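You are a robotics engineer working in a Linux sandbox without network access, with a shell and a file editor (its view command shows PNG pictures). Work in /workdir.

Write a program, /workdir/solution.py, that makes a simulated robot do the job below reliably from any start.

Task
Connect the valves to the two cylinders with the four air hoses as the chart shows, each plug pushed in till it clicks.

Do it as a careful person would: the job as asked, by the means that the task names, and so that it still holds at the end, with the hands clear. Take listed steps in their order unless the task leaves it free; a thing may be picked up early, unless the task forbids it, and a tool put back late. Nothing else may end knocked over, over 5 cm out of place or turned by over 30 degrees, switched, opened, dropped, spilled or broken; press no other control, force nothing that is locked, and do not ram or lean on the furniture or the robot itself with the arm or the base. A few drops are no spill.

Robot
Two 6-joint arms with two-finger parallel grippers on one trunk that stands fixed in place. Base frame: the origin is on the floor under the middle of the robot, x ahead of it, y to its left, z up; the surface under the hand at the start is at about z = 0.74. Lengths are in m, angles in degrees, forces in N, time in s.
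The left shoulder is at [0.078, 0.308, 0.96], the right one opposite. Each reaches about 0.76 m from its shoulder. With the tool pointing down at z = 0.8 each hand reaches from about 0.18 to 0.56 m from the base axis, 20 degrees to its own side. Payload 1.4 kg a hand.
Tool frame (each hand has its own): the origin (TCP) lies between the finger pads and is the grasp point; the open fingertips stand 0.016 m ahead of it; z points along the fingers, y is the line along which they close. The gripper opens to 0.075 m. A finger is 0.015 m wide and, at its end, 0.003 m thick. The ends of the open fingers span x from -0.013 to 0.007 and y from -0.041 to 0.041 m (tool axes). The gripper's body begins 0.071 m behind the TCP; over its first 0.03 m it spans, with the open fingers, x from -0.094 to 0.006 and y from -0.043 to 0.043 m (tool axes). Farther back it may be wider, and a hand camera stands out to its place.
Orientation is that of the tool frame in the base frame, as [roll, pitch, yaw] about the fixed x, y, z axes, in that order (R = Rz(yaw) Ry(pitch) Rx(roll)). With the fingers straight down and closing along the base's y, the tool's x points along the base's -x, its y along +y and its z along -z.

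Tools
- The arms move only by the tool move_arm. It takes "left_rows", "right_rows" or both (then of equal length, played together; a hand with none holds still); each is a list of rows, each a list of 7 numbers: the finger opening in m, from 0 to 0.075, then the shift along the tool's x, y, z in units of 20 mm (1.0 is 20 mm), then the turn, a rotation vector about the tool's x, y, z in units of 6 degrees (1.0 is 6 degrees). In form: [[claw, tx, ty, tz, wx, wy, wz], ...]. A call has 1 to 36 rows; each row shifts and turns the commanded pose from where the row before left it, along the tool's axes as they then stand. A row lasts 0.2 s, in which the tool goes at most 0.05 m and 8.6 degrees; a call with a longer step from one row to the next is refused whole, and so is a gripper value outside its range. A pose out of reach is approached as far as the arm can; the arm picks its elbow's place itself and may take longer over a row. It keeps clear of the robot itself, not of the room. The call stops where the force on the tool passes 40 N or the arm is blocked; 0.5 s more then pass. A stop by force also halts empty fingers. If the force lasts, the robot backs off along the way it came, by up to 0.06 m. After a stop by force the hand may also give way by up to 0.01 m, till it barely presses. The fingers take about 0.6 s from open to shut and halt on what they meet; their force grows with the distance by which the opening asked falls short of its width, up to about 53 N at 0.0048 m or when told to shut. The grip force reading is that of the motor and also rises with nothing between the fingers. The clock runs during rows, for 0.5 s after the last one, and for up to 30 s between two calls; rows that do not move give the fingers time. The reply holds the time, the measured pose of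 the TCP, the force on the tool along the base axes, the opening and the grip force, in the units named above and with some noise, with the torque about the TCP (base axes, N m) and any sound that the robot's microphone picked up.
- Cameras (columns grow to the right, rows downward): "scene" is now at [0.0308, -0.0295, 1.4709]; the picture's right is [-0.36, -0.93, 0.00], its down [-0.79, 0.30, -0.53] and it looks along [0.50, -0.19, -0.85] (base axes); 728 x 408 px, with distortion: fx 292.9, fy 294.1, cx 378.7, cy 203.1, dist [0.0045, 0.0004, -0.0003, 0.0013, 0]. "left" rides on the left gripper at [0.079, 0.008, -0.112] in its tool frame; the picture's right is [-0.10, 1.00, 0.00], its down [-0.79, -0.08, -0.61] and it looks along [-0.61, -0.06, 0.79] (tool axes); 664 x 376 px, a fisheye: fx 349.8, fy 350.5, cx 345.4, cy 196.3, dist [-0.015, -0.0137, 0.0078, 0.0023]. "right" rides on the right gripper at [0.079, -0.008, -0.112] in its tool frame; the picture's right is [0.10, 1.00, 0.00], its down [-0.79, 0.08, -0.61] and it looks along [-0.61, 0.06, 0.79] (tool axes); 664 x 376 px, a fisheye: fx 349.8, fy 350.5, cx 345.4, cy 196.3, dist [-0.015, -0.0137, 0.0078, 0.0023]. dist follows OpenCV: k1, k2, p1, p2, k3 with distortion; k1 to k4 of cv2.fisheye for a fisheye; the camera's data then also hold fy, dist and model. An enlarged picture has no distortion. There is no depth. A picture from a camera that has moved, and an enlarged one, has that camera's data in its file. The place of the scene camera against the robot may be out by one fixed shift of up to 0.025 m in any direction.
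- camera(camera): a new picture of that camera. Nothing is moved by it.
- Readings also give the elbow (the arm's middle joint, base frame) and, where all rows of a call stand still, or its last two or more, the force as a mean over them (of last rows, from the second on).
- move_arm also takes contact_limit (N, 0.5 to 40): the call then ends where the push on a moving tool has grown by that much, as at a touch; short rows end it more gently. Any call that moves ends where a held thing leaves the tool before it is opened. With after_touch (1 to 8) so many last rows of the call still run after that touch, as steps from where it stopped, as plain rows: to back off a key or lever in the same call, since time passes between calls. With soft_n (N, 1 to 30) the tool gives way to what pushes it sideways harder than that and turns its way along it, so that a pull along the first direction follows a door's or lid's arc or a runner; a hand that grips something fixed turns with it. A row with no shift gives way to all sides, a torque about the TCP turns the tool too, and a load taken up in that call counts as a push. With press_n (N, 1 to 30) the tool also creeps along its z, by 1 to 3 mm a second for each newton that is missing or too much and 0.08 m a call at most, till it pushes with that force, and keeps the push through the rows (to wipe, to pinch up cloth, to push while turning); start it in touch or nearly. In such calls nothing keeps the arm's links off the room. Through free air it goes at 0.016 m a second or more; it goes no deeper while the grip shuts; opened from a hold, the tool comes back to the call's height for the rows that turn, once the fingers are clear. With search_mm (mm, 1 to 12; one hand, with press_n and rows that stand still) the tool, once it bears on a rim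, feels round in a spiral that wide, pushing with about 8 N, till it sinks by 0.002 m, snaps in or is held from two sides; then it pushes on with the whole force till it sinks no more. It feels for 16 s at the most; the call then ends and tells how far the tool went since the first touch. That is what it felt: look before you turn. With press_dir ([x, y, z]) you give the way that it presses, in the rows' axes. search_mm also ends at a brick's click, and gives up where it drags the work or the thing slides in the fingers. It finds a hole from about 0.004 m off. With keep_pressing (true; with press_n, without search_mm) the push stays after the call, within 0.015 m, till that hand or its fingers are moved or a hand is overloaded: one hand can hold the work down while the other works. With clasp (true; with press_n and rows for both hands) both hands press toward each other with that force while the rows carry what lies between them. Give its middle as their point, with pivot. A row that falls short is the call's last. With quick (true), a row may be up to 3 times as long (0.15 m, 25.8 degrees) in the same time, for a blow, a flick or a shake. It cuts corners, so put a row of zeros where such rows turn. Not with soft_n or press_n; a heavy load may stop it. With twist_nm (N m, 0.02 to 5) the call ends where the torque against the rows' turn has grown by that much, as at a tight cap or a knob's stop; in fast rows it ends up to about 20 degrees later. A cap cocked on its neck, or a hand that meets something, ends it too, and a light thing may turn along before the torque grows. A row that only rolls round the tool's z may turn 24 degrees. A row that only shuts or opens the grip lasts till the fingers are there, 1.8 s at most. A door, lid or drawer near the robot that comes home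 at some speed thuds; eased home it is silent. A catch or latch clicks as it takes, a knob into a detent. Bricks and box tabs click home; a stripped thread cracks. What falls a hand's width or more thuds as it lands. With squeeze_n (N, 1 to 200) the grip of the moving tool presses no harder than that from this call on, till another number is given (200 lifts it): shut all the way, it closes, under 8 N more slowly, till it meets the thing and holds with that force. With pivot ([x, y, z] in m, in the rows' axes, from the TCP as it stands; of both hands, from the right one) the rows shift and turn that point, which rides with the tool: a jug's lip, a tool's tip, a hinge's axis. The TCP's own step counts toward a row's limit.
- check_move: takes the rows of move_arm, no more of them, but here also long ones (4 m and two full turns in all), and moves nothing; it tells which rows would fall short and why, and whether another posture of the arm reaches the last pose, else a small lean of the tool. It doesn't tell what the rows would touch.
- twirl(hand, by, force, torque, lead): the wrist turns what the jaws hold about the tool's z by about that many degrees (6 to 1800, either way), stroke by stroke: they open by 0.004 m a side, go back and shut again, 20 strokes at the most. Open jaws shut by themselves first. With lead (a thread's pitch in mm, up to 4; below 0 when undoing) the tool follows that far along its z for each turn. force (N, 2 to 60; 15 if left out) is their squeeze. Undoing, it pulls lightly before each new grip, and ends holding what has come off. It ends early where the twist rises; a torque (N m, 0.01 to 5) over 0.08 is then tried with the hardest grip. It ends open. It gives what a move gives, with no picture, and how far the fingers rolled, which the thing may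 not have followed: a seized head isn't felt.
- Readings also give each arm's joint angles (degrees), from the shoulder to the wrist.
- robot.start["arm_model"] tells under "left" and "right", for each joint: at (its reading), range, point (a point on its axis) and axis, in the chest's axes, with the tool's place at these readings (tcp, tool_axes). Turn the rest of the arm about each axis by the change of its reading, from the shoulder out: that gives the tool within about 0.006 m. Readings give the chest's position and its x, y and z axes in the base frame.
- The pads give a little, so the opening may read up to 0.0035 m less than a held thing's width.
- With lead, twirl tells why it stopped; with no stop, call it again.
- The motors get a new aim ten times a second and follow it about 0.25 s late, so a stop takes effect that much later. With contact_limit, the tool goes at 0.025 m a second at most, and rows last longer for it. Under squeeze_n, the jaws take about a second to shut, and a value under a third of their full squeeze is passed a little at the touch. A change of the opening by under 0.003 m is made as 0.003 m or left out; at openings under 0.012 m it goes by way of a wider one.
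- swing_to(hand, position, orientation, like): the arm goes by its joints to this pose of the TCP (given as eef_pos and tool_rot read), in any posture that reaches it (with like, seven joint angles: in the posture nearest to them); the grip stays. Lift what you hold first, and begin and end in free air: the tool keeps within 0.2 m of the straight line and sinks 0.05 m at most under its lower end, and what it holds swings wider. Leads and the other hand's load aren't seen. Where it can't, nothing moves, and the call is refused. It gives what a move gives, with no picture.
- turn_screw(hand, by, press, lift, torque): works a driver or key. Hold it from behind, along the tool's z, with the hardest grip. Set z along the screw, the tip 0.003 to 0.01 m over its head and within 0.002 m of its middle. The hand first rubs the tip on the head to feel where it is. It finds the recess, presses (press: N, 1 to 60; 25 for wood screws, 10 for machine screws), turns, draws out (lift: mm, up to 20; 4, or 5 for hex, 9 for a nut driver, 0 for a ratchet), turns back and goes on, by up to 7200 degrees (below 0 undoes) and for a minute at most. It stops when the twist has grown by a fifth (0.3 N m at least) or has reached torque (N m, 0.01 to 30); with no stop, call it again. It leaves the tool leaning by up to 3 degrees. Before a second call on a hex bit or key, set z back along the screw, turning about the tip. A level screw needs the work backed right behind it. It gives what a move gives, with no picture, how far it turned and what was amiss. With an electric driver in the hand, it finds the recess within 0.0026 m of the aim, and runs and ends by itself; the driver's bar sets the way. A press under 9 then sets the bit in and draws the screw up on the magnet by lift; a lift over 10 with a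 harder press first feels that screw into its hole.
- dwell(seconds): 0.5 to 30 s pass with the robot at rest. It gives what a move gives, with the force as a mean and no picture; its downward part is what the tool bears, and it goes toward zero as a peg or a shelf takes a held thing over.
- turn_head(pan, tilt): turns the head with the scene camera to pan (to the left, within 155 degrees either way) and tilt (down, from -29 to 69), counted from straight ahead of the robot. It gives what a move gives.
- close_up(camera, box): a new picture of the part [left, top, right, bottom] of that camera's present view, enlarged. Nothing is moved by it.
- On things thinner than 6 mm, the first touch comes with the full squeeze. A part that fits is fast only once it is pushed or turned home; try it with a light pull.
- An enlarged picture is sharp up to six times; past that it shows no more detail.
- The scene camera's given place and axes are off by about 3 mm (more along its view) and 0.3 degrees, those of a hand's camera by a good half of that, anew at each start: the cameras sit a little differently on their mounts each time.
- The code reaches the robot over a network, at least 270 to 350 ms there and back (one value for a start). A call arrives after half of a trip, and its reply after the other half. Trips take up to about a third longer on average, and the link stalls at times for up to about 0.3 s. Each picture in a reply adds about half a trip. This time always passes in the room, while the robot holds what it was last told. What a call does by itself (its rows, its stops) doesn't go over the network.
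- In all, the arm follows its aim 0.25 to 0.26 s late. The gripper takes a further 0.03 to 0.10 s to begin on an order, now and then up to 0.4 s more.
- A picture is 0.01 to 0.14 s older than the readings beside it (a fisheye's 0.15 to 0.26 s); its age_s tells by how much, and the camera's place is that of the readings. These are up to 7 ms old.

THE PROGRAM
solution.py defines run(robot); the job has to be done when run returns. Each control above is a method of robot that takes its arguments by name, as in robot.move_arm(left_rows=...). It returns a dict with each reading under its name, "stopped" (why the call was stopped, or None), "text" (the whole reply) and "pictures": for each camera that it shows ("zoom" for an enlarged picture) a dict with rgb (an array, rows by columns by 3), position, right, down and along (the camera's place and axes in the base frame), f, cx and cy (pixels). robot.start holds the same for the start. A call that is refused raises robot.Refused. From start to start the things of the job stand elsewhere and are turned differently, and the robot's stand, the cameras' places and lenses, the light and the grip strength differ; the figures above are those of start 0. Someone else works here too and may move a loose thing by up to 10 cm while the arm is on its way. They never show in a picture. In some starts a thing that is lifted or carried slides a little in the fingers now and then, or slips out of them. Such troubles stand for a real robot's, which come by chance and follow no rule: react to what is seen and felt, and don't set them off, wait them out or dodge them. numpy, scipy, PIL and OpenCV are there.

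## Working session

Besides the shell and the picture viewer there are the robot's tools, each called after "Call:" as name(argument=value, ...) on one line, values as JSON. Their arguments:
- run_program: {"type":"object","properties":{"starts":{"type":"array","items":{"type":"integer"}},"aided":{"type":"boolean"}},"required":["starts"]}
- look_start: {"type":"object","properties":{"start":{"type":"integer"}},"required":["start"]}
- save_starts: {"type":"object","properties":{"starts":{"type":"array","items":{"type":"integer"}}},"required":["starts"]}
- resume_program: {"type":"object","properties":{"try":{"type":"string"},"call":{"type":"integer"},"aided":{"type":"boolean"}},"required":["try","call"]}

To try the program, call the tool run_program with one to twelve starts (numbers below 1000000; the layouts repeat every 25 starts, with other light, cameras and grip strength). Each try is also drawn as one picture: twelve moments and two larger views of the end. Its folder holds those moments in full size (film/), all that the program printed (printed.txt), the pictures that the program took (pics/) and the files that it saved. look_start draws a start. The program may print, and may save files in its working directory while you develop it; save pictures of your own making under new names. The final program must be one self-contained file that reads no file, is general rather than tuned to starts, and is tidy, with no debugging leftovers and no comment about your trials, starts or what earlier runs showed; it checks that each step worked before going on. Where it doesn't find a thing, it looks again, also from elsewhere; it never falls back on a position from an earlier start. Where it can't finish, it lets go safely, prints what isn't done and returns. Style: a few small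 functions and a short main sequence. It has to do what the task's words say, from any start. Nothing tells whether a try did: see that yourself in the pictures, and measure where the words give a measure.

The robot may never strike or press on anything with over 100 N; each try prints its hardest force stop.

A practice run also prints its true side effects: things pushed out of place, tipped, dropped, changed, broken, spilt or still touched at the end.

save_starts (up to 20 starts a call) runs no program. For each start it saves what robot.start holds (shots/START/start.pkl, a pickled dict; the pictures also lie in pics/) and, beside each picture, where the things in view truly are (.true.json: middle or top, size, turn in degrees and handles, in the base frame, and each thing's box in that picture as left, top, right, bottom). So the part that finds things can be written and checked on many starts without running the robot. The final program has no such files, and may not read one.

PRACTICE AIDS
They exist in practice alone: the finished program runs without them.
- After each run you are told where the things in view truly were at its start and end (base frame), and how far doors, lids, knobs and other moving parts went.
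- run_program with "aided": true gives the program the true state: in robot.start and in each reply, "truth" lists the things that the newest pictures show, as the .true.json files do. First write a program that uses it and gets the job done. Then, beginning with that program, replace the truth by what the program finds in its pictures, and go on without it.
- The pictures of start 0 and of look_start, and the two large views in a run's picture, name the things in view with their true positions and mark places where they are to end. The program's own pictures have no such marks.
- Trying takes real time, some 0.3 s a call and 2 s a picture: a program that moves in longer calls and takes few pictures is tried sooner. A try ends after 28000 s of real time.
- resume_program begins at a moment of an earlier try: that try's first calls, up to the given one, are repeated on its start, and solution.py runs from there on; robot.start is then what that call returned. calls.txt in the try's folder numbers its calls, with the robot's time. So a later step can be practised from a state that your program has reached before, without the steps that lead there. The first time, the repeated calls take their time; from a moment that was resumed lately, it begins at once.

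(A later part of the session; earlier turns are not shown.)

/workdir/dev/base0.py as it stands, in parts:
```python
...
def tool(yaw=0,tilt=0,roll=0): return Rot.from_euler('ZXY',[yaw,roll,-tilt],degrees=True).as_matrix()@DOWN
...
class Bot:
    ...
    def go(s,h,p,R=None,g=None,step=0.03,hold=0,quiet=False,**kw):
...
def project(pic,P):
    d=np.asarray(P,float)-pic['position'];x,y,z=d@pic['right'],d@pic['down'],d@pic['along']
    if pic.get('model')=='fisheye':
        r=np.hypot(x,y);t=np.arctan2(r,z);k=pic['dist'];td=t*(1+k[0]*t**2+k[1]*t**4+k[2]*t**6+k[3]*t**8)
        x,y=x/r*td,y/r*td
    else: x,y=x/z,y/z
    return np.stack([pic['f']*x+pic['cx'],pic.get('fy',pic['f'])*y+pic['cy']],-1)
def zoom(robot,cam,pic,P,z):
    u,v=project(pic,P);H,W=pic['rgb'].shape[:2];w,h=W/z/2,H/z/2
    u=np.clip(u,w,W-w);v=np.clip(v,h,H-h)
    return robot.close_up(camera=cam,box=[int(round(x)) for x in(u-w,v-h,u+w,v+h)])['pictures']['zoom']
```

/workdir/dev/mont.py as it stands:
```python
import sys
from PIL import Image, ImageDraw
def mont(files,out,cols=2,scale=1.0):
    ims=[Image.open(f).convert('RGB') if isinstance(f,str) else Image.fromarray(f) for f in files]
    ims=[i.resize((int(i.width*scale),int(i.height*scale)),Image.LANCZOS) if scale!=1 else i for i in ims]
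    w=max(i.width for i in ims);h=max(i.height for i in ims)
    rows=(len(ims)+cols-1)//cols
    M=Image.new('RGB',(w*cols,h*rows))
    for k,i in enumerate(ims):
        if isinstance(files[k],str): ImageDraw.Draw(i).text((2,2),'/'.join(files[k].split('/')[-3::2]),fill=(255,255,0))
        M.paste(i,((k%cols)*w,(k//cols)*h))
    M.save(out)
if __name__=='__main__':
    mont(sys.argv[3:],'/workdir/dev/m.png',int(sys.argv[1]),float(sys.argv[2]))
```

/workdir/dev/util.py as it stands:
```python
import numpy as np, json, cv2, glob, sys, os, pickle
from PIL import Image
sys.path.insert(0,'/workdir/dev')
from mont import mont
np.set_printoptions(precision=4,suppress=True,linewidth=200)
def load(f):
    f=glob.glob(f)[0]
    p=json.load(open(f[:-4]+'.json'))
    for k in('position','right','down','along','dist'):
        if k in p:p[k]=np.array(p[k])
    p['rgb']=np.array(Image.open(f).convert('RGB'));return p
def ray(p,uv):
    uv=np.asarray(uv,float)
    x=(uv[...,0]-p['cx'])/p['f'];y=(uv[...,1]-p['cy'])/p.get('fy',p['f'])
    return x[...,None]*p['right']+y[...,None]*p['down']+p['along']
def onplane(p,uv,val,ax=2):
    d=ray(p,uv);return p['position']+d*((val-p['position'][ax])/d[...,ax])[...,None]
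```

```bash
cd /workdir; cat > dev/kin.py <<'E'
import numpy as np, cv2
class Kin:
    def __init__(s,start,h):
        m=start['arm_model'][h];k=[i for i,a in enumerate(m['axis']) if any(a)]
        C=np.array(start['chest axes']).T;c=np.array(start['chest position'])
        s.at=np.radians(m['at'])[k];s.range=np.radians(m['range'])[k]
        s.pt=np.array(m['point'])[k]@C.T+c;s.ax=np.array(m['axis'])[k]@C.T
        s.tcp=C@m['tcp']+c;s.R=C@np.array(m['tool_axes']).T
    def fk(s,q):
        R=np.eye(3);t=np.zeros(3);A=[];P=[]
        for a,p,d in zip(s.ax,s.pt,q-s.at):
            A.append(R@a);P.append(R@p+t)
            Q=cv2.Rodrigues(a*d)[0];t=t+R@(p-Q@p);R=R@Q
        p=R@s.tcp+t
        return p,R@s.R,np.vstack([np.cross(A,p-np.array(P)).T,np.array(A).T])
    def ik(s,p,R):
        q=np.radians([0,30,100,45,90,0])
        for i in range(30):
            p0,R0,J=s.fk(q);e=np.r_[p-p0,cv2.Rodrigues(R@R0.T)[0].ravel()]
            if abs(e).max()<1e-4: return np.degrees(q),np.degrees(np.minimum(q-s.range[:,0],s.range[:,1]-q).min())
            d=J.T@np.linalg.solve(J@J.T+1e-4*np.eye(6),e);q=q+d*min(1,0.6/abs(d).max())
        return None,-99
E
python3 -c "
import sys;sys.path.insert(0,'dev')
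from util import *
from kin import *
from base0 import *
st=pickle.load(open('shots/0/start.pkl','rb'))
k=Kin(st,'left')
print(k.ik(np.array([0.42,0.168,0.8]),tool(0,40)))
for yaw,tilt,z in [(0,0,0.76),(0,25,0.78),(0,40,0.76),(-90,25,0.76),(90,25,0.76),(-130,0,0.76)]:
  print('yaw',yaw,'tilt',tilt);print('    ',*['%5.2f'%y for y in np.arange(0.5,-0.31,-0.1)])
  for x in [0.25,0.3,0.4,0.5,0.6,0.65,0.7]:
    print('%.2f'%x,*['%5.0f'%k.ik(np.array([x,y,z]),tool(yaw,tilt))[1] for y in np.arange(0.5,-0.31,-0.1)])
"
cat dev/base0.py > solution.py; cat >> solution.py <<'E'
def plugs(robot,col):
    r=robot.camera(camera='scene')
    L=[(np.array(t['centre']),t['yaw'],t['tilt']) for t in r['truth'] if t['name']==col+' hose plug'];print(L)
    return sorted(L,key=lambda a:a[0][0]),r['pictures']['scene']
def run(robot):
    b=Bot(robot)
    b.go('left',[0.22,0.55,1.0],tool())
    b.go('right',[0.22,-0.55,1.0],tool())
    r=robot.turn_head(pan=0,tilt=55)
    L,sp=plugs(robot,'blue')
    c,yaw,_=L[0];a=np.radians(yaw+90);d=np.array([np.cos(a),np.sin(a),0])
    g=c-0.007*d
    R=tool(yaw-90,0)
    b.go('left',g+[0,0,0.2],R,0.04)
    b.go('left',g+[0,0,0.05],R)
    pic=robot.camera(camera='left')['pictures']['left']
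    zoom(robot,'left',pic,g,3)
    for z in [0.02,0.016,0.012,0.008,0.006,0.004,0.002]:
        r=b.go('left',g+[0,0,z],R,hold=2);print(r['left_mean force'])
    r=b.go('left',g+[0,0,0.009],R,hold=2)
    r=b.go('left',g+[0,0,0.009],R,0.0,hold=3);print(r['text'])
    pic=robot.camera(camera='left')['pictures']['left']
    zoom(robot,'left',pic,g,4)
    r=b.go('left',g+[0,0,0.02],R)
    r=b.go('left',[0.39,0.11,0.77],tool(0,0),step=0.01)
    for x in [0.35,0.31,0.27,0.25,0.23,0.22,0.21,0.20,0.19,0.18,0.17,0.16,0.15,0.14,0.13]:
        r=b.go('left',[x,0.10,0.77],step=0.01,contact_limit=8)
        if x in(0.31,0.23,0.19,0.13) or r['stopped']:
            plugs(robot,'blue');robot.camera(camera='left')
        if r['stopped']: print(r['text']);break
    zoom(robot,'scene',sp,[0.52,0.12,0.76],6)
E
```

```text
(array([ 24.7491,  19.7577, 134.2157, -11.2752, 105.6267,  19.4735]), np.float64(40.78425765025837))
yaw 0 tilt 0
      0.50  0.40  0.30  0.20  0.10  0.00 -0.10 -0.20 -0.30
0.25    50    36    31    36    50    52    38   -99   -99
0.30    57    48    43    48    57    47    31   -99   -99
0.40    44    50    52    50    44    32   -99   -99   -99
0.50    19    30    33    30    19   -99   -99   -99   -99
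0.60   -99   -99   -99   -99   -99   -99   -99   -99   -99
0.65   -99   -99   -99   -99   -99   -99   -99   -99   -99
0.70   -99   -99   -99   -99   -99   -99   -99   -99   -99
yaw 0 tilt 25
      0.50  0.40  0.30  0.20  0.10  0.00 -0.10 -0.20 -0.30
0.25    32    15     8    16    32    55    52    28   -99
0.30    40    25    19    25    40    61    52    22   -99
0.40    60    47    43    47    60    63    45   -99   -99
0.50    65    72    70    72    65    51   -99   -99   -99
0.60    40    54    57    54    40   -99   -99   -99   -99
0.65   -99   -99    28   -99   -99   -99   -99   -99   -99
0.70   -99   -99   -99   -99   -99   -99   -99   -99   -99
yaw 0 tilt 40
      0.50  0.40  0.30  0.20  0.10  0.00 -0.10 -0.20 -0.30
0.25    23     2    -8     2    23    47    49    41   -99
0.30    28    11     3    11    28    51    52    43   -99
0.40    45    31    27    31    45    59    56   -99   -99
0.50    68    56    52    56    68    64    49   -99   -99
0.60    60    66    68    66    60    47   -99   -99   -99
0.65    48    56    58    56    48   -99   -99   -99   -99
0.70   -99    32    41    32   -99   -99   -99   -99   -99
yaw -90 tilt 25
      0.50  0.40  0.30  0.20  0.10  0.00 -0.10 -0.20 -0.30
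0.25   -25    -9    18    21    31    48    73    58   -99
0.30   -19    -3    20    33    41    57    69    52   -99
0.40    -9     5    22    41    57    63    54   -99   -99
0.50    -2    10    24    38    48    43   -99   -99   -99
0.60   -99   -99   -99   -99   -99   -99   -99   -99   -99
0.65   -99   -99   -99   -99   -99   -99   -99   -99   -99
0.70   -99   -99   -99   -99   -99   -99   -99   -99   -99
yaw 90 tilt 25
      0.50  0.40  0.30  0.20  0.10  0.00 -0.10 -0.20 -0.30
0.25    31    21    18    -9   -25   -35   -40   -99   -99
0.30    41    33    20    -3   -19   -29   -35   -99   -99
0.40    57    41    22     5    -9   -19   -99   -99   -99
0.50    48    38    24    10    -2   -99   -99   -99   -99
0.60   -99   -99   -99   -99   -99   -99   -99   -99   -99
0.65   -99   -99   -99   -99   -99   -99   -99   -99   -99
0.70   -99   -99   -99   -99   -99   -99   -99   -99   -99
yaw -130 tilt 0
      0.50  0.40  0.30  0.20  0.10  0.00 -0.10 -0.20 -0.30
0.25   -58   -34    -0    25    43    52    38   -99   -99
0.30   -50   -29    -3    20    36    46    33   -99   -99
0.40   -40   -24    -6    11    25    35    10   -99   -99
0.50   -34   -21    -7     6    18    15   -99   -99   -99
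0.60   -99   -19    -8     3   -99   -99   -99   -99   -99
0.65   -99   -99   -99   -99   -99   -99   -99   -99   -99
0.70   -99   -99   -99   -99   -99   -99   -99   -99   -99
```

Call:
run_program(starts=[0], aided=true)

```text
start 0: the program ran to its end; ended at 60 s after 45 calls; force stops 0; side effects: blue hose a is still touched; picture: runs/005_start0/film.png
truly, at the start (base frame, m): blue air hose middle [0.582, 0.168, 0.747]; blue hose plug middle [0.408, 0.113, 0.749], turned 134.0 degrees; blue hose plug middle [0.756, 0.138, 0.749], turned -126.0 degrees; black air hose middle [0.569, -0.488, 0.744]; black hose plug middle [0.387, -0.47, 0.749], turned 61.0 degrees; yellow air hose middle [0.53, 0.297, 0.744]; yellow hose plug middle [0.379, 0.195, 0.749], turned 147.0 degrees; yellow hose plug middle [0.713, 0.298, 0.749], turned -113.0 degrees; red air hose middle [0.481, -0.556, 0.744]; red hose plug middle [0.319, -0.473, 0.749], turned 39.0 degrees; red hose plug middle [0.662, -0.537, 0.749], turned -60.0 degrees; hose chart middle [0.7, -0.125, 0.873], turned -96.0 degrees
truly, at the end (base frame, m): blue air hose middle [0.377, 0.087, 0.754]; blue hose plug middle [0.181, 0.089, 0.757], turned 91.0 degrees; blue hose plug middle [0.573, 0.088, 0.751], turned -91.0 degrees; black air hose middle [0.569, -0.488, 0.744]; black hose plug middle [0.387, -0.47, 0.749], turned 61.0 degrees; black hose plug middle [0.73, -0.402, 0.749], turned -39.0 degrees; yellow air hose middle [0.53, 0.297, 0.744]; yellow hose plug middle [0.379, 0.195, 0.749], turned 147.0 degrees; yellow hose plug middle [0.713, 0.298, 0.749], turned -113.0 degrees; red air hose middle [0.481, -0.556, 0.744]; red hose plug middle [0.319, -0.473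, 0.749], turned 39.0 degrees; red hose plug middle [0.662, -0.537, 0.749], turned -60.0 degrees
0.  -0.   0.1] F [2.8, -1.5, -1.3] gap 0.0146 None [30.7, 39.9, 0.0, 101.4, 38.7, 90.0, 30.8]
37.4 left cmd [0.31 0.1  0.77] err mm [ 0.6  1.6 -2.7] rot [0.1 0.2 0.1] F [0.7, -0.8, 0.2] gap 0.0146 None [34.0, 34.5, 0.0, 111.6, 34.1, 90.0, 34.0]
[(array([0.304, 0.1  , 0.754]), 90.0, 91), (array([0.679, 0.096, 0.749]), -101.0, 88)]
40.9 left cmd [0.27 0.1  0.77] err mm [-0.4  1.9 -0.6] rot [0.2 0.3 0.1] F [-0.4, 0.9, 0.3] gap 0.0146 None [38.0, 29.0, 0.0, 120.8, 30.5, 90.0, 38.1]
42.5 left cmd [0.25 0.1  0.77] err mm [-0.9  1.4 -1.5] rot [0.1 0.2 0.1] F [0.9, 0.2, -0.9] gap 0.0146 None [40.4, 26.6, 0.0, 125.2, 28.5, 89.9, 40.5]
44.1 left cmd [0.23 0.1  0.77] err mm [-1.1  0.7 -2.4] rot [0.1 0.3 0.1] F [1.0, -0.3, -0.9] gap 0.0146 None [43.1, 24.6, 0.0, 128.9, 26.8, 89.9, 43.2]
[(array([0.222, 0.099, 0.754]), 90.0, 91), (array([0.595, 0.091, 0.75 ]), -105.0, 86)]
46.5 left cmd [0.22 0.1  0.77] err mm [ 0.2  0.6 -1.4] rot [-0.   0.2  0.1] F [0.6, 0.8, 1.1] gap 0.0146 None [44.3, 23.3, 0.0, 130.6, 26.2, 89.9, 44.4]
47.7 left cmd [0.21 0.1  0.77] err mm [-1.   0.6 -0.7] rot [0.1 0.3 0.1] F [0.1, -0.4, -0.1] gap 0.0146 None [45.9, 22.1, 0.0, 132.5, 25.7, 89.9, 45.9]
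49.0 left cmd [0.2  0.1  0.77] err mm [ 1.4 -0.1 -0.3] rot [-0.   0.1  0.1] F [0.8, -0.4, -1.5] gap 0.0146 None [47.1, 21.0, 0.0, 133.9, 25.2, 89.9, 47.2]
50.2 left cmd [0.19 0.1  0.77] err mm [ 3.6 -2.1 -0.8] rot [-0.3 -0.4  0.2] F [2.9, 0.8, 0.2] gap 0.0146 None [48.7, 20.1, 0.0, 135.4, 24.0, 90.1, 49.0]
[(array([0.188, 0.095, 0.756]), 90.0, 90)]
52.5 left cmd [0.18 0.1  0.77] err mm [ 8.8 -4.9 -0.2] rot [-0.8 -1.7  0.4] F [2.3, -0.7, -1.0] gap 0.0146 None [50.3, 18.8, 0.0, 136.9, 22.6, 90.8, 50.7]
53.8 left cmd [0.17 0.1  0.77] err mm [15.8 -7.4  0.1] rot [-1.1 -3.1  0.7] F [2.7, 0.2, -1.2] gap 0.0146 None [51.7, 17.8, 0.0, 138.0, 21.4, 91.8, 52.3]
54.9 left cmd [0.16 0.1  0.77] err mm [25.9 -7.4  0.1] rot [-1.1 -3.1  0.7] F [3.5, 0.0, -0.1] gap 0.0146 None [51.7, 17.8, 0.0, 138.0, 21.4, 91.8, 52.3]
55.9 left cmd [0.15 0.1  0.77] err mm [35.9 -7.4  0.1] rot [-1.1 -3.1  0.7] F [3.0, -0.1, -1.0] gap 0.0146 None [51.7, 17.8, 0.0, 138.0, 21.4, 91.8, 52.3]
57.0 left cmd [0.14 0.1  0.77] err mm [45.9 -7.4  0.1] rot [-1.1 -3.1  0.6] F [3.5, -0.1, -0.1] gap 0.0146 None [51.7, 17.8, 0.0, 138.0, 21.4, 91.8, 52.3]
58.0 left cmd [0.13 0.1  0.77] err mm [55.9 -7.3  0.1] rot [-1.1 -3.1  0.6] F [3.3, -0.3, -0.5] gap 0.0146 None [51.7, 17.8, 0.0, 138.0, 21.4, 91.8, 52.3]
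[(array([0.181, 0.089, 0.757]), 91.0, 87)]
```

```bash
cd /workdir; cut -c1-135 runs/005_start0/printed.txt | sed -n '4,30p;42,46p'; python3 dev/mont.py 3 0.75 $(ls runs/005_start0/pics/*.png | grep -v -e 000_ -e scene)
```

```text
11.0 left cmd [0.413  0.1179 0.949 ] err mm [0.6 0.1 1.6] rot [-0.1  0.1  0.2] F [-3.2, 1.5, -0.9] gap 0.04 None [21.4, 32.5, 0.0, 69.4
13.0 left cmd [0.413  0.1179 0.799 ] err mm [ 0.4 -1.3  1.9] rot [-0.1 -0.1  0. ] F [0.4, -0.1, 0.0] gap 0.04 None [21.6, 40.5, 0.0, 91
15.8 left cmd [0.413  0.1179 0.769 ] err mm [ 0.8 -0.4  1.6] rot [-0.1 -0.1  0.1] F [1.0, 0.4, -0.1] gap 0.04 None [21.5, 44.0, 0.0, 93
[0.07, -0.16, 0.13]
17.3 left cmd [0.413  0.1179 0.765 ] err mm [ 1.2 -0.8  0.9] rot [-0.1 -0.1  0.1] F [-0.3, 0.3, 0.7] gap 0.04 None [21.5, 44.6, 0.0, 93
[-0.1, 0.03, 0.09]
18.8 left cmd [0.413  0.1179 0.761 ] err mm [ 1.5 -0.4  1.7] rot [-0.1 -0.1  0.1] F [0.2, -1.0, 1.4] gap 0.04 None [21.5, 45.1, 0.0, 93
[0.13, 0.16, 0.4]
20.2 left cmd [0.413  0.1179 0.757 ] err mm [ 1.9 -0.7  4.3] rot [-0.1 -0.2  0.1] F [-0.2, -0.1, 2.5] gap 0.0398 None [21.5, 45.2, 0.0,
[-0.79, 0.02, 3.15]
21.7 left cmd [0.413  0.1179 0.755 ] err mm [ 1.8 -0.9  6.3] rot [-0.1 -0.2  0.1] F [-1.9, 0.4, 3.8] gap 0.0398 None [21.5, 45.2, 0.0, 
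[-1.16, 0.69, 3.27]
23.1 left cmd [0.413  0.1179 0.753 ] err mm [ 1.8 -0.9  8.2] rot [-0.1 -0.2  0.1] F [-1.5, 0.6, 4.2] gap 0.0398 None [21.5, 45.2, 0.0, 
[-1.53, 0.29, 4.28]
24.6 left cmd [0.413  0.1179 0.751 ] err mm [ 1.9 -0.9 10.1] rot [-0.1 -0.2  0.1] F [-1.4, 0.7, 5.7] gap 0.0398 None [21.5, 45.3, 0.0, 
[-1.59, 0.43, 4.78]
26.1 left cmd [0.413  0.1179 0.758 ] err mm [ 1.7 -0.8  3.4] rot [-0.1 -0.2  0.1] F [-1.1, -0.3, 1.5] gap 0.04 None [21.5, 45.2, 0.0, 9
28.0 left cmd [0.413  0.1179 0.758 ] err mm [ 3.2 -1.6  2.6] rot [-0.3 -0.8 -0. ] F [1.1, 0.0, 1.1] gap 0.0146 None [21.6, 45.1, 0.0, 9
t: 28.0
left_eef_pos: [0.4162, 0.1163, 0.7606]
left_tool_rot: [-179.2, 0.4, -136.0]
left_wrist_force: [1.1, 0.0, 1.1]
left_mean force: [0.78, -0.29, 1.47]
left_torque: [0.02, -0.01, 0.01]
left_finger_gap: 0.0146
left_grip_force: 52.8
left_joint angles: [21.6, 45.1, 0.0, 93.8, 40.2, 90.0, 65.5]
chest position: [0.0002, 0.0002, 0.9599]
chest axes: [[1.0, 0.0, 0.0], [0.0, 1.0, 0.0], [0.0, 0.0, 1.0]]
head pan, tilt: [-0.1, 55.0]
30.1 left cmd [0.413  0.1179 0.769 ] err mm [-1.7 -0.4 -3.5] rot [ 0.1  0.3 -0. ] F [-0.6, 0.3, -0.8] gap 0.0146 None [21.6, 44.6, 0.0,
32.5 left cmd [0.39 0.11 0.77] err mm [ 1.4 -0.3 -1.1] rot [ 0.  -0.2  0.2] F [1.6, 0.1, -0.5] gap 0.0146 None [26.9, 45.3, 0.0, 91.2, 
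```

View /workdir/dev/m.png

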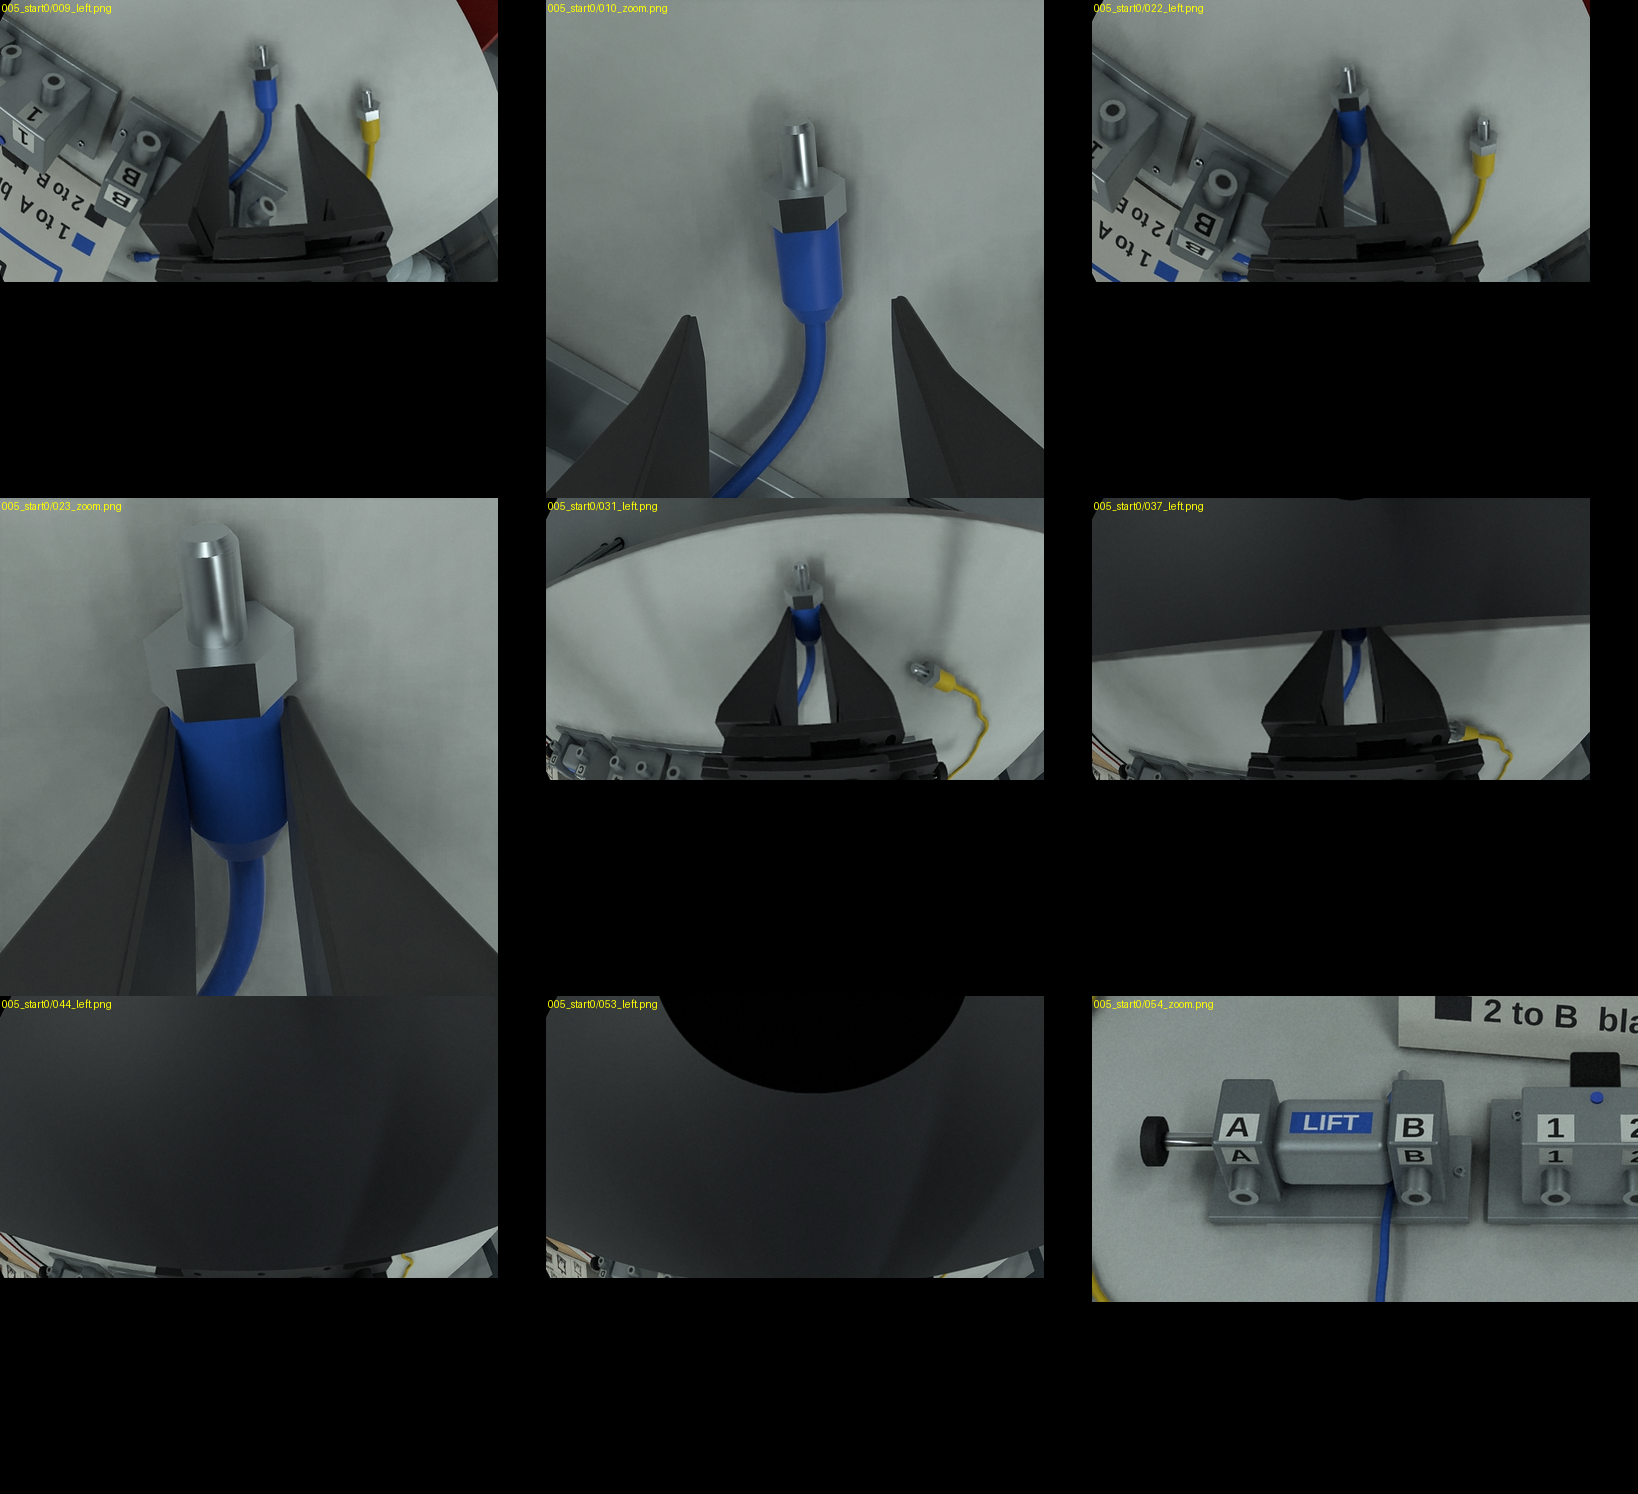

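```bash
cd /workdir; sed -n '28,36p' runs/005_start0/calls.txt; cat dev/base0.py > solution.py; cat >> solution.py <<'E'
def plugs(robot,col):
    r=robot.camera(camera='scene')
    L=[(np.array(t['centre']),t['yaw'],t['tilt']) for t in r['truth'] if t['name']==col+' hose plug'];print(L)
    return sorted(L,key=lambda a:a[0][0]),r['pictures']['scene']
def run(robot):
    b=Bot(robot);b.g['left']=0
    b.go('right',[0.35,-0.1,0.9],tool(20,20))
    b.go('left',[0.23,0.2,0.77],tool(0,0),step=0.01)
    b.go('left',[0.27,0.3,0.77],tool(0,0),step=0.01)
    b.go('right',[0.45,0.09,0.80],tool(25,50))
    for y in np.arange(0.32,0.5,0.01):
        r=b.go('left',[0.27,y,0.77],step=0.01)
        if round(y*100)%4==0:
            pic=robot.camera(camera='right')['pictures']['right']
            zoom(robot,'right',pic,[0.52,0.11,0.755],5)
        if np.linalg.norm(r['left_wrist_force'])>15: print(r['text']);break
    pic=robot.camera(camera='right')['pictures']['right']
    zoom(robot,'right',pic,[0.52,0.11,0.755],5)
    L,sp=plugs(robot,'blue')
    zoom(robot,'scene',sp,[0.52,0.12,0.76],6)
E
```

```text
28 44.1 s move_arm
29 44.5 s camera
30 45.0 s camera
31 46.5 s move_arm
32 47.7 s move_arm
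33 49.0 s move_arm
34 50.2 s move_arm
35 50.6 s camera
36 51.1 s camera
```

Call:
resume_program(try="005_start0", call=30, aided=true)

```text
start 0: the program ran to its end; ended at 81 s after 29 calls; force stops 0; side effects: blue hose a is still touched; picture: runs/006_start0/film.png
truly, at the start (base frame, m): blue air hose middle [0.582, 0.168, 0.747]; blue hose plug middle [0.408, 0.113, 0.749], turned 134.0 degrees; blue hose plug middle [0.756, 0.138, 0.749], turned -126.0 degrees; black air hose middle [0.569, -0.488, 0.744]; black hose plug middle [0.387, -0.47, 0.749], turned 61.0 degrees; yellow air hose middle [0.53, 0.297, 0.744]; yellow hose plug middle [0.379, 0.195, 0.749], turned 147.0 degrees; yellow hose plug middle [0.713, 0.298, 0.749], turned -113.0 degrees; red air hose middle [0.481, -0.556, 0.744]; red hose plug middle [0.319, -0.473, 0.749], turned 39.0 degrees; red hose plug middle [0.662, -0.537, 0.749], turned -60.0 degrees; hose chart middle [0.7, -0.125, 0.873], turned -96.0 degrees
truly, at the end (base frame, m): blue air hose middle [0.432, 0.252, 0.758]; blue hose plug middle [0.307, 0.397, 0.758], turned 86.0 degrees; blue hose plug middle [0.56, 0.102, 0.757], turned -130.0 degrees; black air hose middle [0.569, -0.488, 0.744]; black hose plug middle [0.387, -0.47, 0.749], turned 61.0 degrees; black hose plug middle [0.73, -0.402, 0.749], turned -39.0 degrees; yellow air hose middle [0.564, 0.366, 0.744]; yellow hose plug middle [0.41, 0.295, 0.749], turned 147.0 degrees; yellow hose plug middle [0.721, 0.296, 0.749], turned -142.0 degrees; red air hose middle [0.481, -0.556, 0.744]; red hose plug middle [0.319, -0.473, 0.749], turned 39.0 degrees; red hose plug middle [0.662, -0.537, 0.749], turned -60.0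 degrees; hose chart middle [0.7, -0.125, 0.873], turned -96.0 degrees
3.6, 89.2, -8.9]
64.2 left cmd [0.27 0.35 0.77] err mm [ 8.4 -4.1  1.7] rot [-1.1 -1.8 -0.2] F [0.3, -1.1, -0.1] gap 0.0146 None [-10.8, 18.3, 0.0, 137.0, 23.1, 88.6, -11.0]
65.4 left cmd [0.27 0.36 0.77] err mm [12.7 -5.4  2.1] rot [-1.8 -2.8 -0.4] F [0.8, -2.8, 0.4] gap 0.0146 None [-12.9, 18.5, 0.0, 136.3, 22.8, 87.6, -13.3]
67.7 left cmd [0.27 0.37 0.77] err mm [17.3 -8.3  1.9] rot [-2.4 -3.9 -0.6] F [1.6, -4.3, -0.9] gap 0.0146 None [-14.7, 18.9, 0.0, 135.7, 22.4, 86.6, -15.2]
69.1 left cmd [0.27 0.38 0.77] err mm [ 21.6 -12.    1.8] rot [-3.1 -4.7 -0.7] F [2.6, -5.4, -0.3] gap 0.0146 None [-16.3, 19.4, 0.0, 134.8, 22.3, 85.7, -17.0]
70.3 left cmd [0.27 0.39 0.77] err mm [ 25.2 -15.9   1.3] rot [-4.1 -5.5 -1. ] F [3.2, -5.5, -0.3] gap 0.0146 None [-18.1, 20.0, 0.0, 133.9, 22.2, 84.3, -18.9]
71.5 left cmd [0.27 0.4  0.77] err mm [ 28.2 -19.6   1.5] rot [-5.  -6.5 -1.6] F [5.2, -6.7, -2.3] gap 0.0146 None [-19.6, 20.3, 0.0, 133.4, 22.0, 83.0, -20.9]
73.9 left cmd [0.27 0.41 0.77] err mm [ 31.3 -24.5   1. ] rot [-6.2 -7.3 -1.7] F [4.8, -9.5, -1.1] gap 0.0146 None [-21.3, 20.9, 0.0, 132.5, 22.1, 81.5, -22.7]
75.1 left cmd [0.27 0.42 0.77] err mm [ 34.2 -29.2   0.3] rot [-7.5 -8.  -2. ] F [5.3, -9.6, 0.0] gap 0.0146 None [-22.8, 21.7, 0.0, 131.4, 22.5, 79.9, -24.5]
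76.4 left cmd [0.27 0.43 0.77] err mm [ 37.4 -34.1   0.7] rot [-8.6 -8.6 -2.2] F [5.2, -10.4, -0.1] gap 0.0146 None [-24.2, 22.6, 0.0, 130.1, 23.2, 78.6, -26.0]
77.6 left cmd [0.27 0.44 0.77] err mm [ 38.9 -40.3   0.7] rot [-9.9 -9.  -2.5] F [7.4, -13.2, -0.5] gap 0.0146 None [-25.6, 23.3, 0.0, 129.1, 24.0, 77.0, -27.7]
t: 77.6
left_eef_pos: [0.3089, 0.3997, 0.7707]
left_tool_rot: [-170.2, 9.2, 178.3]
left_wrist_force: [7.4, -13.2, -0.5]
left_torque: [0.01, -0.03, -0.31]
left_finger_gap: 0.0146
left_grip_force: 52.9
left_joint angles: [-25.6, 23.3, 0.0, 129.1, 24.0, 77.0, -27.7]
left_elbow: [0.1721, 0.354, 1.202]
right_eef_pos: [0.4483, 0.0903, 0.8007]
right_tool_rot: [179.6, 50.4, -155.2]
right_wrist_force: [0.2, -0.2, 0.8]
right_torque: [-0.03, -0.05, 0.02]
right_finger_gap: 0.075
right_grip_force: 0.0
right_joint angles: [49.4, 44.7, 0.0, 97.7, -10.1, 108.3, 16.2]
right_elbow: [0.1938, -0.1438, 1.1481]
left joints allow a turn about the tool's z of: [90.0, -160.0]
chest position: [0.0004, 0.0, 0.9599]
chest axes: [[1.0, 0.0, -0.0002], [0.0, 1.0, 0.0003], [0.0002, -0.0003, 1.0]]
head pan, tilt: [-0.1, 55.0]
[(array([0.307, 0.397, 0.758]), 86.0, 81), (array([0.56 , 0.102, 0.757]), -130.0, 94)]
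```

```bash
cd /workdir; python3 dev/mont.py 3 0.75 $(ls runs/006_start0/pics/*zoom.png | sed -n '1p;4,5p')
```

```text
(no output)
```

View /workdir/dev/m.png

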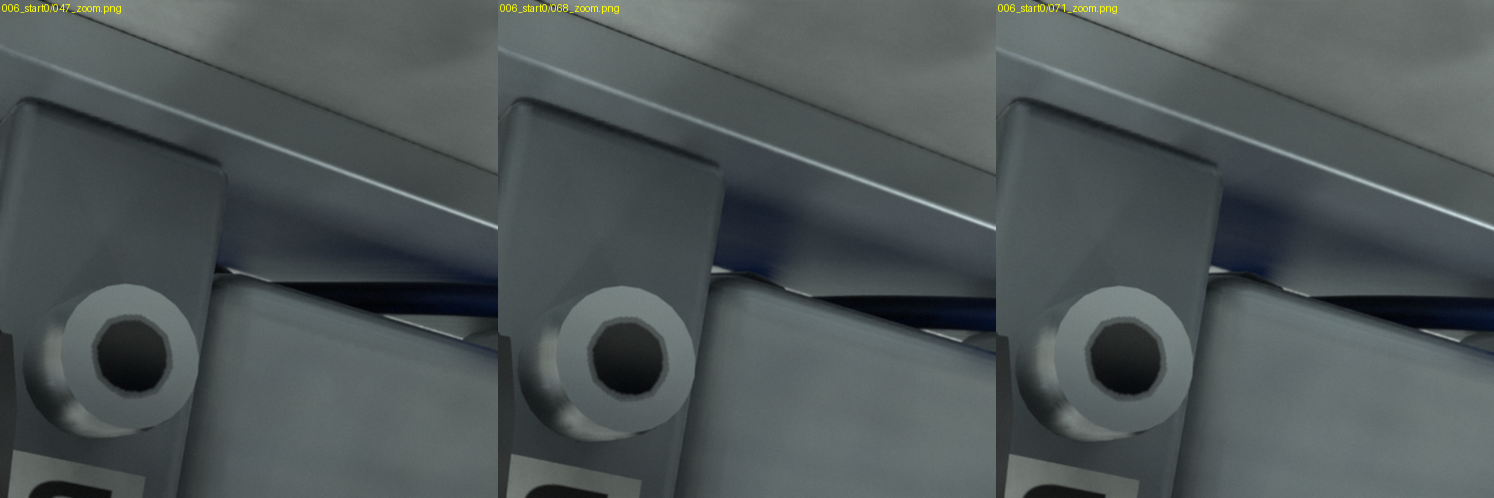

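```bash
cd /workdir; python3 -c "
import sys;sys.path.insert(0,'dev')
from util import *
p=load('runs/003_start21/pics/001_zoom.png')
print('label',onplane(p,[(341,177),(160,199),(112,200),(97,200),(135,200)],0.5101,0))
print(onplane(p,[(341,256)],0.492,0),onplane(p,[(341,147)],0.528,0),onplane(p,[(515,197),(526,299),(191,298),(548,301),(560,150)],0.7477))
print('knob',onplane(p,[(115,168),(115,232)],0.5101,0))
"
cat dev/base0.py > solution.py; cat >> solution.py <<'E'
def plugs(robot,col):
    r=robot.camera(camera='scene')
    L=[(np.array(t['centre']),t['yaw'],t['tilt']) for t in r['truth'] if t['name']==col+' hose plug'];print(L)
    return sorted(L,key=lambda a:a[0][0]),r['pictures']['scene']
def run(robot):
    b=Bot(robot);b.g['left']=0
    b.go('right',[0.35,-0.1,0.9],tool(20,20))
    b.go('left',[0.25,0.24,0.77],tool(0,0),step=0.01)
    b.go('right',[0.44,0.07,0.80],tool(15,58))
    b.go('right',[0.44,0.07,0.775],tool(15,58))
    pic=robot.camera(camera='right')['pictures']['right']
    zoom(robot,'right',pic,[0.52,0.11,0.755],4)
    b.go('left',[0.25,0.26,0.78],tool(0,0),step=0.01)
    zoom(robot,'right',pic,[0.52,0.11,0.755],4)
    b.go('left',[0.25,0.31,0.78],tool(0,0),step=0.01)
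    zoom(robot,'right',pic,[0.52,0.11,0.755],4)
    plugs(robot,'blue')
E
```

```text
label [[0.5101 0.181  0.8027]
 [0.5101 0.2729 0.784 ]
 [0.5101 0.2967 0.7831]
 [0.5101 0.304  0.7831]
 [0.5101 0.2854 0.7831]]
[[0.492  0.1868 0.761 ]] [[0.528  0.183  0.8025]] [[0.537  0.1049 0.7477]
 [0.4754 0.0956 0.7477]
 [0.4757 0.2619 0.7477]
 [0.4743 0.0846 0.7477]
 [0.5669 0.0832 0.7477]]
knob [[0.5101 0.2871 0.8097]
 [0.5101 0.3037 0.7549]]
```

Call:
resume_program(try="005_start0", call=30, aided=true)

```text
start 0: the program ran to its end; ended at 63 s after 11 calls; force stops 0; side effects: blue hose a is still touched; picture: runs/007_start0/film.png
truly, at the start (base frame, m): blue air hose middle [0.582, 0.168, 0.747]; blue hose plug middle [0.408, 0.113, 0.749], turned 134.0 degrees; blue hose plug middle [0.756, 0.138, 0.749], turned -126.0 degrees; black air hose middle [0.569, -0.488, 0.744]; black hose plug middle [0.387, -0.47, 0.749], turned 61.0 degrees; yellow air hose middle [0.53, 0.297, 0.744]; yellow hose plug middle [0.379, 0.195, 0.749], turned 147.0 degrees; yellow hose plug middle [0.713, 0.298, 0.749], turned -113.0 degrees; red air hose middle [0.481, -0.556, 0.744]; red hose plug middle [0.319, -0.473, 0.749], turned 39.0 degrees; red hose plug middle [0.662, -0.537, 0.749], turned -60.0 degrees; hose chart middle [0.7, -0.125, 0.873], turned -96.0 degrees
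truly, at the end (base frame, m): blue air hose middle [0.406, 0.214, 0.759]; blue hose plug middle [0.245, 0.308, 0.769], turned 90.0 degrees; blue hose plug middle [0.561, 0.097, 0.756], turned -129.0 degrees; black air hose middle [0.569, -0.488, 0.744]; black hose plug middle [0.387, -0.47, 0.749], turned 61.0 degrees; black hose plug middle [0.73, -0.402, 0.749], turned -39.0 degrees; yellow air hose middle [0.529, 0.301, 0.744]; yellow hose plug middle [0.371, 0.207, 0.749], turned 143.0 degrees; yellow hose plug middle [0.713, 0.298, 0.749], turned -113.0 degrees; red air hose middle [0.481, -0.556, 0.744]; red hose plug middle [0.319, -0.473, 0.749], turned 39.0 degrees; red hose plug middle [0.662, -0.537, 0.749], turned -60.0 degrees; hose chart middle [0.7, -0.125, 0.873], turned -96.0 degrees
49.5 right cmd [ 0.35 -0.1   0.9 ] err mm [-0.1 -0.3  1.7] rot [0.4 0.1 0. ] F [-2.0, -2.1, -0.5] gap 0.075 None [35.0, 11.2, 0.0, 110.1, 39.2, 94.7, 14.3]
53.3 left cmd [0.25 0.24 0.77] err mm [ 1.7 -0.4 -0.4] rot [0.2 0.  0. ] F [0.9, -1.6, -1.3] gap 0.0146 None [14.6, 16.3, 0.0, 141.2, 22.5, 90.2, 14.6]
55.8 right cmd [0.44 0.07 0.8 ] err mm [-1.   2.2  1.7] rot [ 0.2 -0.2  0.1] F [0.5, -0.3, 1.3] gap 0.075 None [52.2, 42.6, 0.0, 107.4, -22.4, 120.8, 21.8]
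56.8 right cmd [0.44  0.07  0.775] err mm [-1.7  1.5 -1.4] rot [ 0.1 -0.2  0.2] F [-0.4, -1.2, 1.8] gap 0.075 None [52.2, 47.1, 0.0, 107.5, -26.8, 120.8, 21.7]
59.4 left cmd [0.25 0.26 0.78] err mm [ 2.4 -0.4  1.7] rot [-0.1 -0.5 -0. ] F [1.5, -0.9, -1.7] gap 0.0146 None [9.7, 12.6, 0.0, 141.8, 25.0, 90.0, 9.7]
61.8 left cmd [0.25 0.31 0.78] err mm [ 1.2 -1.7  0.9] rot [-0.1 -0.6 -0.1] F [1.4, -1.2, -0.4] gap 0.0146 None [-2.1, 12.0, 0.0, 143.0, 24.4, 89.9, -2.1]
[(array([0.245, 0.308, 0.769]), 90.0, 90), (array([0.561, 0.097, 0.756]), -129.0, 90)]
```

```bash
cd /workdir; python3 dev/mont.py 3 0.8 $(ls runs/007_start0/pics/*zoom.png)
```

```text
(no output)
```

View /workdir/dev/m.png

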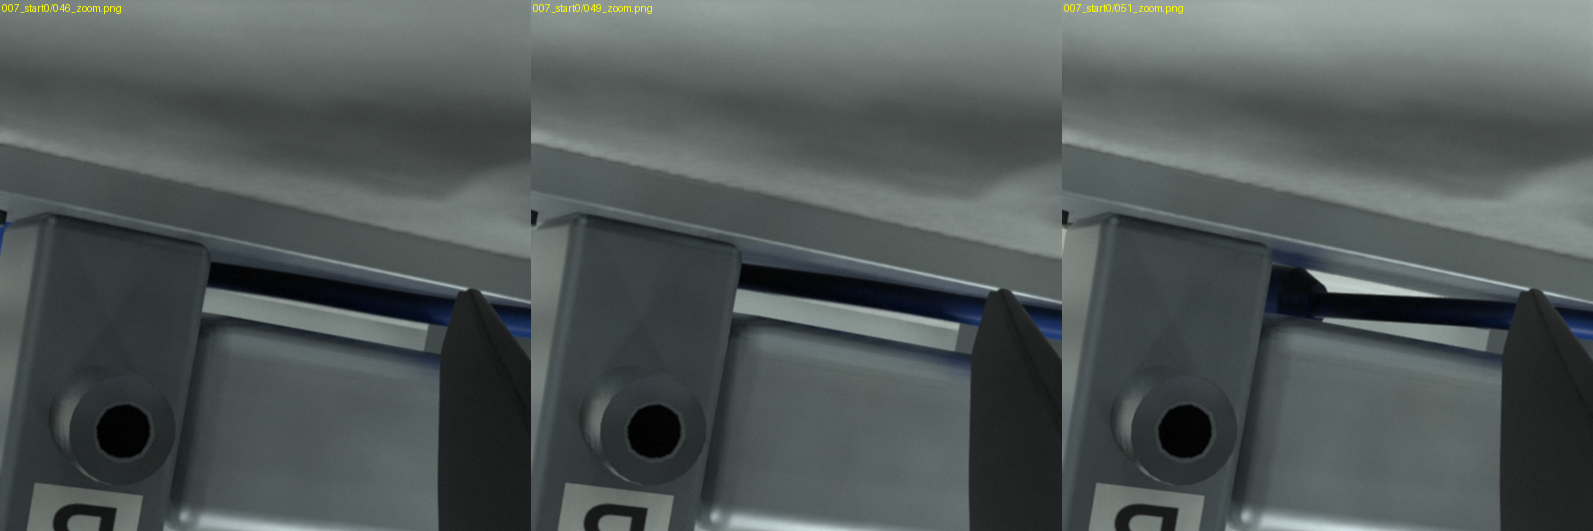

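```bash
cd /workdir; python3 -c "
import sys;sys.path.insert(0,'dev')
from util import *
from base0 import *
from scipy.optimize import least_squares
for s in range(0,25,2):
  p=load(f'shots/{s}/pics/000_scene.png')
  T=[t for t in json.load(open(f'shots/{s}/pics/000_scene.true.json'))['things'] if 'plug' in t['name'] and 'box' in t]
  P=np.array([t['centre'] for t in T]);uv=np.array([[(t['box'][0]+t['box'][2])/2,(t['box'][1]+t['box'][3])/2] for t in T])
  r=least_squares(lambda x:(project(p,P+x)-uv).ravel(),np.zeros(3),loss='soft_l1')
  print(s,len(T),r.x*1000,np.abs(r.fun).mean().round(2),p['position'],p['f'],p['dist'])
p=load('runs/004_start0/pics/006_zoom.png')
print(onplane(p,[(527,270),(298,269)],0.7803),onplane(p,[(590,187),(598,297)],0.7477))
"
```

```text
0 6 [-13.8736  12.845    9.5371] 0.21 [ 0.0308 -0.0295  1.4709] 292.9 [ 0.0045  0.0004 -0.0003  0.0013  0.    ]
2 8 [-17.7322   7.2409  13.6097] 0.33 [ 0.0306 -0.0123  1.4665] 332.9 [ 0.0045  0.0004 -0.0003  0.0013  0.    ]
4 6 [-14.8007   6.9215   4.0269] 0.27 [ 0.0326 -0.0068  1.4676] 307.8 [ 0.0045  0.0004 -0.0003  0.0013  0.    ]
6 8 [ 2.9156 10.5179  6.9465] 0.36 [ 0.0333 -0.0039  1.4682] 291.2 [ 0.0045  0.0004 -0.0003  0.0013  0.    ]
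8 8 [ 7.3424 -3.8011  9.1228] 0.46 [ 0.0303 -0.0041  1.4655] 273.8 [ 0.0045  0.0004 -0.0003  0.0013  0.    ]
10 7 [14.2002 -9.3055  8.8844] 0.23 [0.0372 0.0056 1.472 ] 320.5 [ 0.0045  0.0004 -0.0003  0.0013  0.    ]
12 6 [-9.517   5.3265  2.7745] 0.46 [0.0433 0.003  1.4784] 262.4 [ 0.0045  0.0004 -0.0003  0.0013  0.    ]
14 7 [14.5718  5.5029 13.6699] 0.28 [ 0.0378 -0.0014  1.4724] 328.4 [ 0.0045  0.0004 -0.0003  0.0013  0.    ]
16 7 [13.4231  0.243  11.0742] 0.74 [0.033  0.0097 1.4682] 293.8 [ 0.0045  0.0004 -0.0003  0.0013  0.    ]
18 4 [-12.5362   4.087   13.3744] 0.14 [ 0.0292 -0.0146  1.4657] 323.6 [ 0.0045  0.0004 -0.0003  0.0013  0.    ]
20 6 [ 9.3402 13.5768  6.0796] 0.39 [ 0.0448 -0.0121  1.4811] 259.3 [ 0.0045  0.0004 -0.0003  0.0013  0.    ]
22 8 [  0.3381 -13.9642   9.4438] 0.3 [0.0331 0.0058 1.4681] 279.5 [ 0.0045  0.0004 -0.0003  0.0013  0.    ]
24 4 [-10.4602   1.246   10.3196] 0.31 [ 0.0257 -0.0151  1.4629] 254.2 [ 0.0045  0.0004 -0.0003  0.0013  0.    ]
[[0.4705 0.083  0.7803]
 [0.4712 0.1892 0.7803]] [[0.5395 0.0582 0.7477]
 [0.4754 0.052  0.7477]]
```

```bash
cd /workdir; cat dev/base0.py > solution.py; cat >> solution.py <<'E'
def run(robot):
    b=Bot(robot)
    b.go('left',[0.2,0.56,1.0],tool(),quiet=True)
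    b.go('right',[0.2,-0.56,1.0],tool(),quiet=True)
    r=robot.turn_head(pan=0,tilt=55)
    r=robot.camera(camera='scene');sp=r['pictures']['scene']
    import json;json.dump(r['truth'],open('truth.json','w'))
    y=np.mean([t['centre'][1] for t in r['truth'] if 'air hose' in t['name']])
    zoom(robot,'scene',sp,[0.52,0,0.76],1.7)
    zoom(robot,'scene',sp,[0.42,y+0.29,0.74],3)
    zoom(robot,'scene',sp,[0.42,y-0.29,0.74],3)
    zoom(robot,'scene',sp,[0.47,y+0.17,0.78],5)
    zoom(robot,'scene',sp,[0.47,y-0.17,0.78],5)
    zoom(robot,'scene',sp,[0.7,y,0.87],2.8)
E
```

```text
(no output)
```

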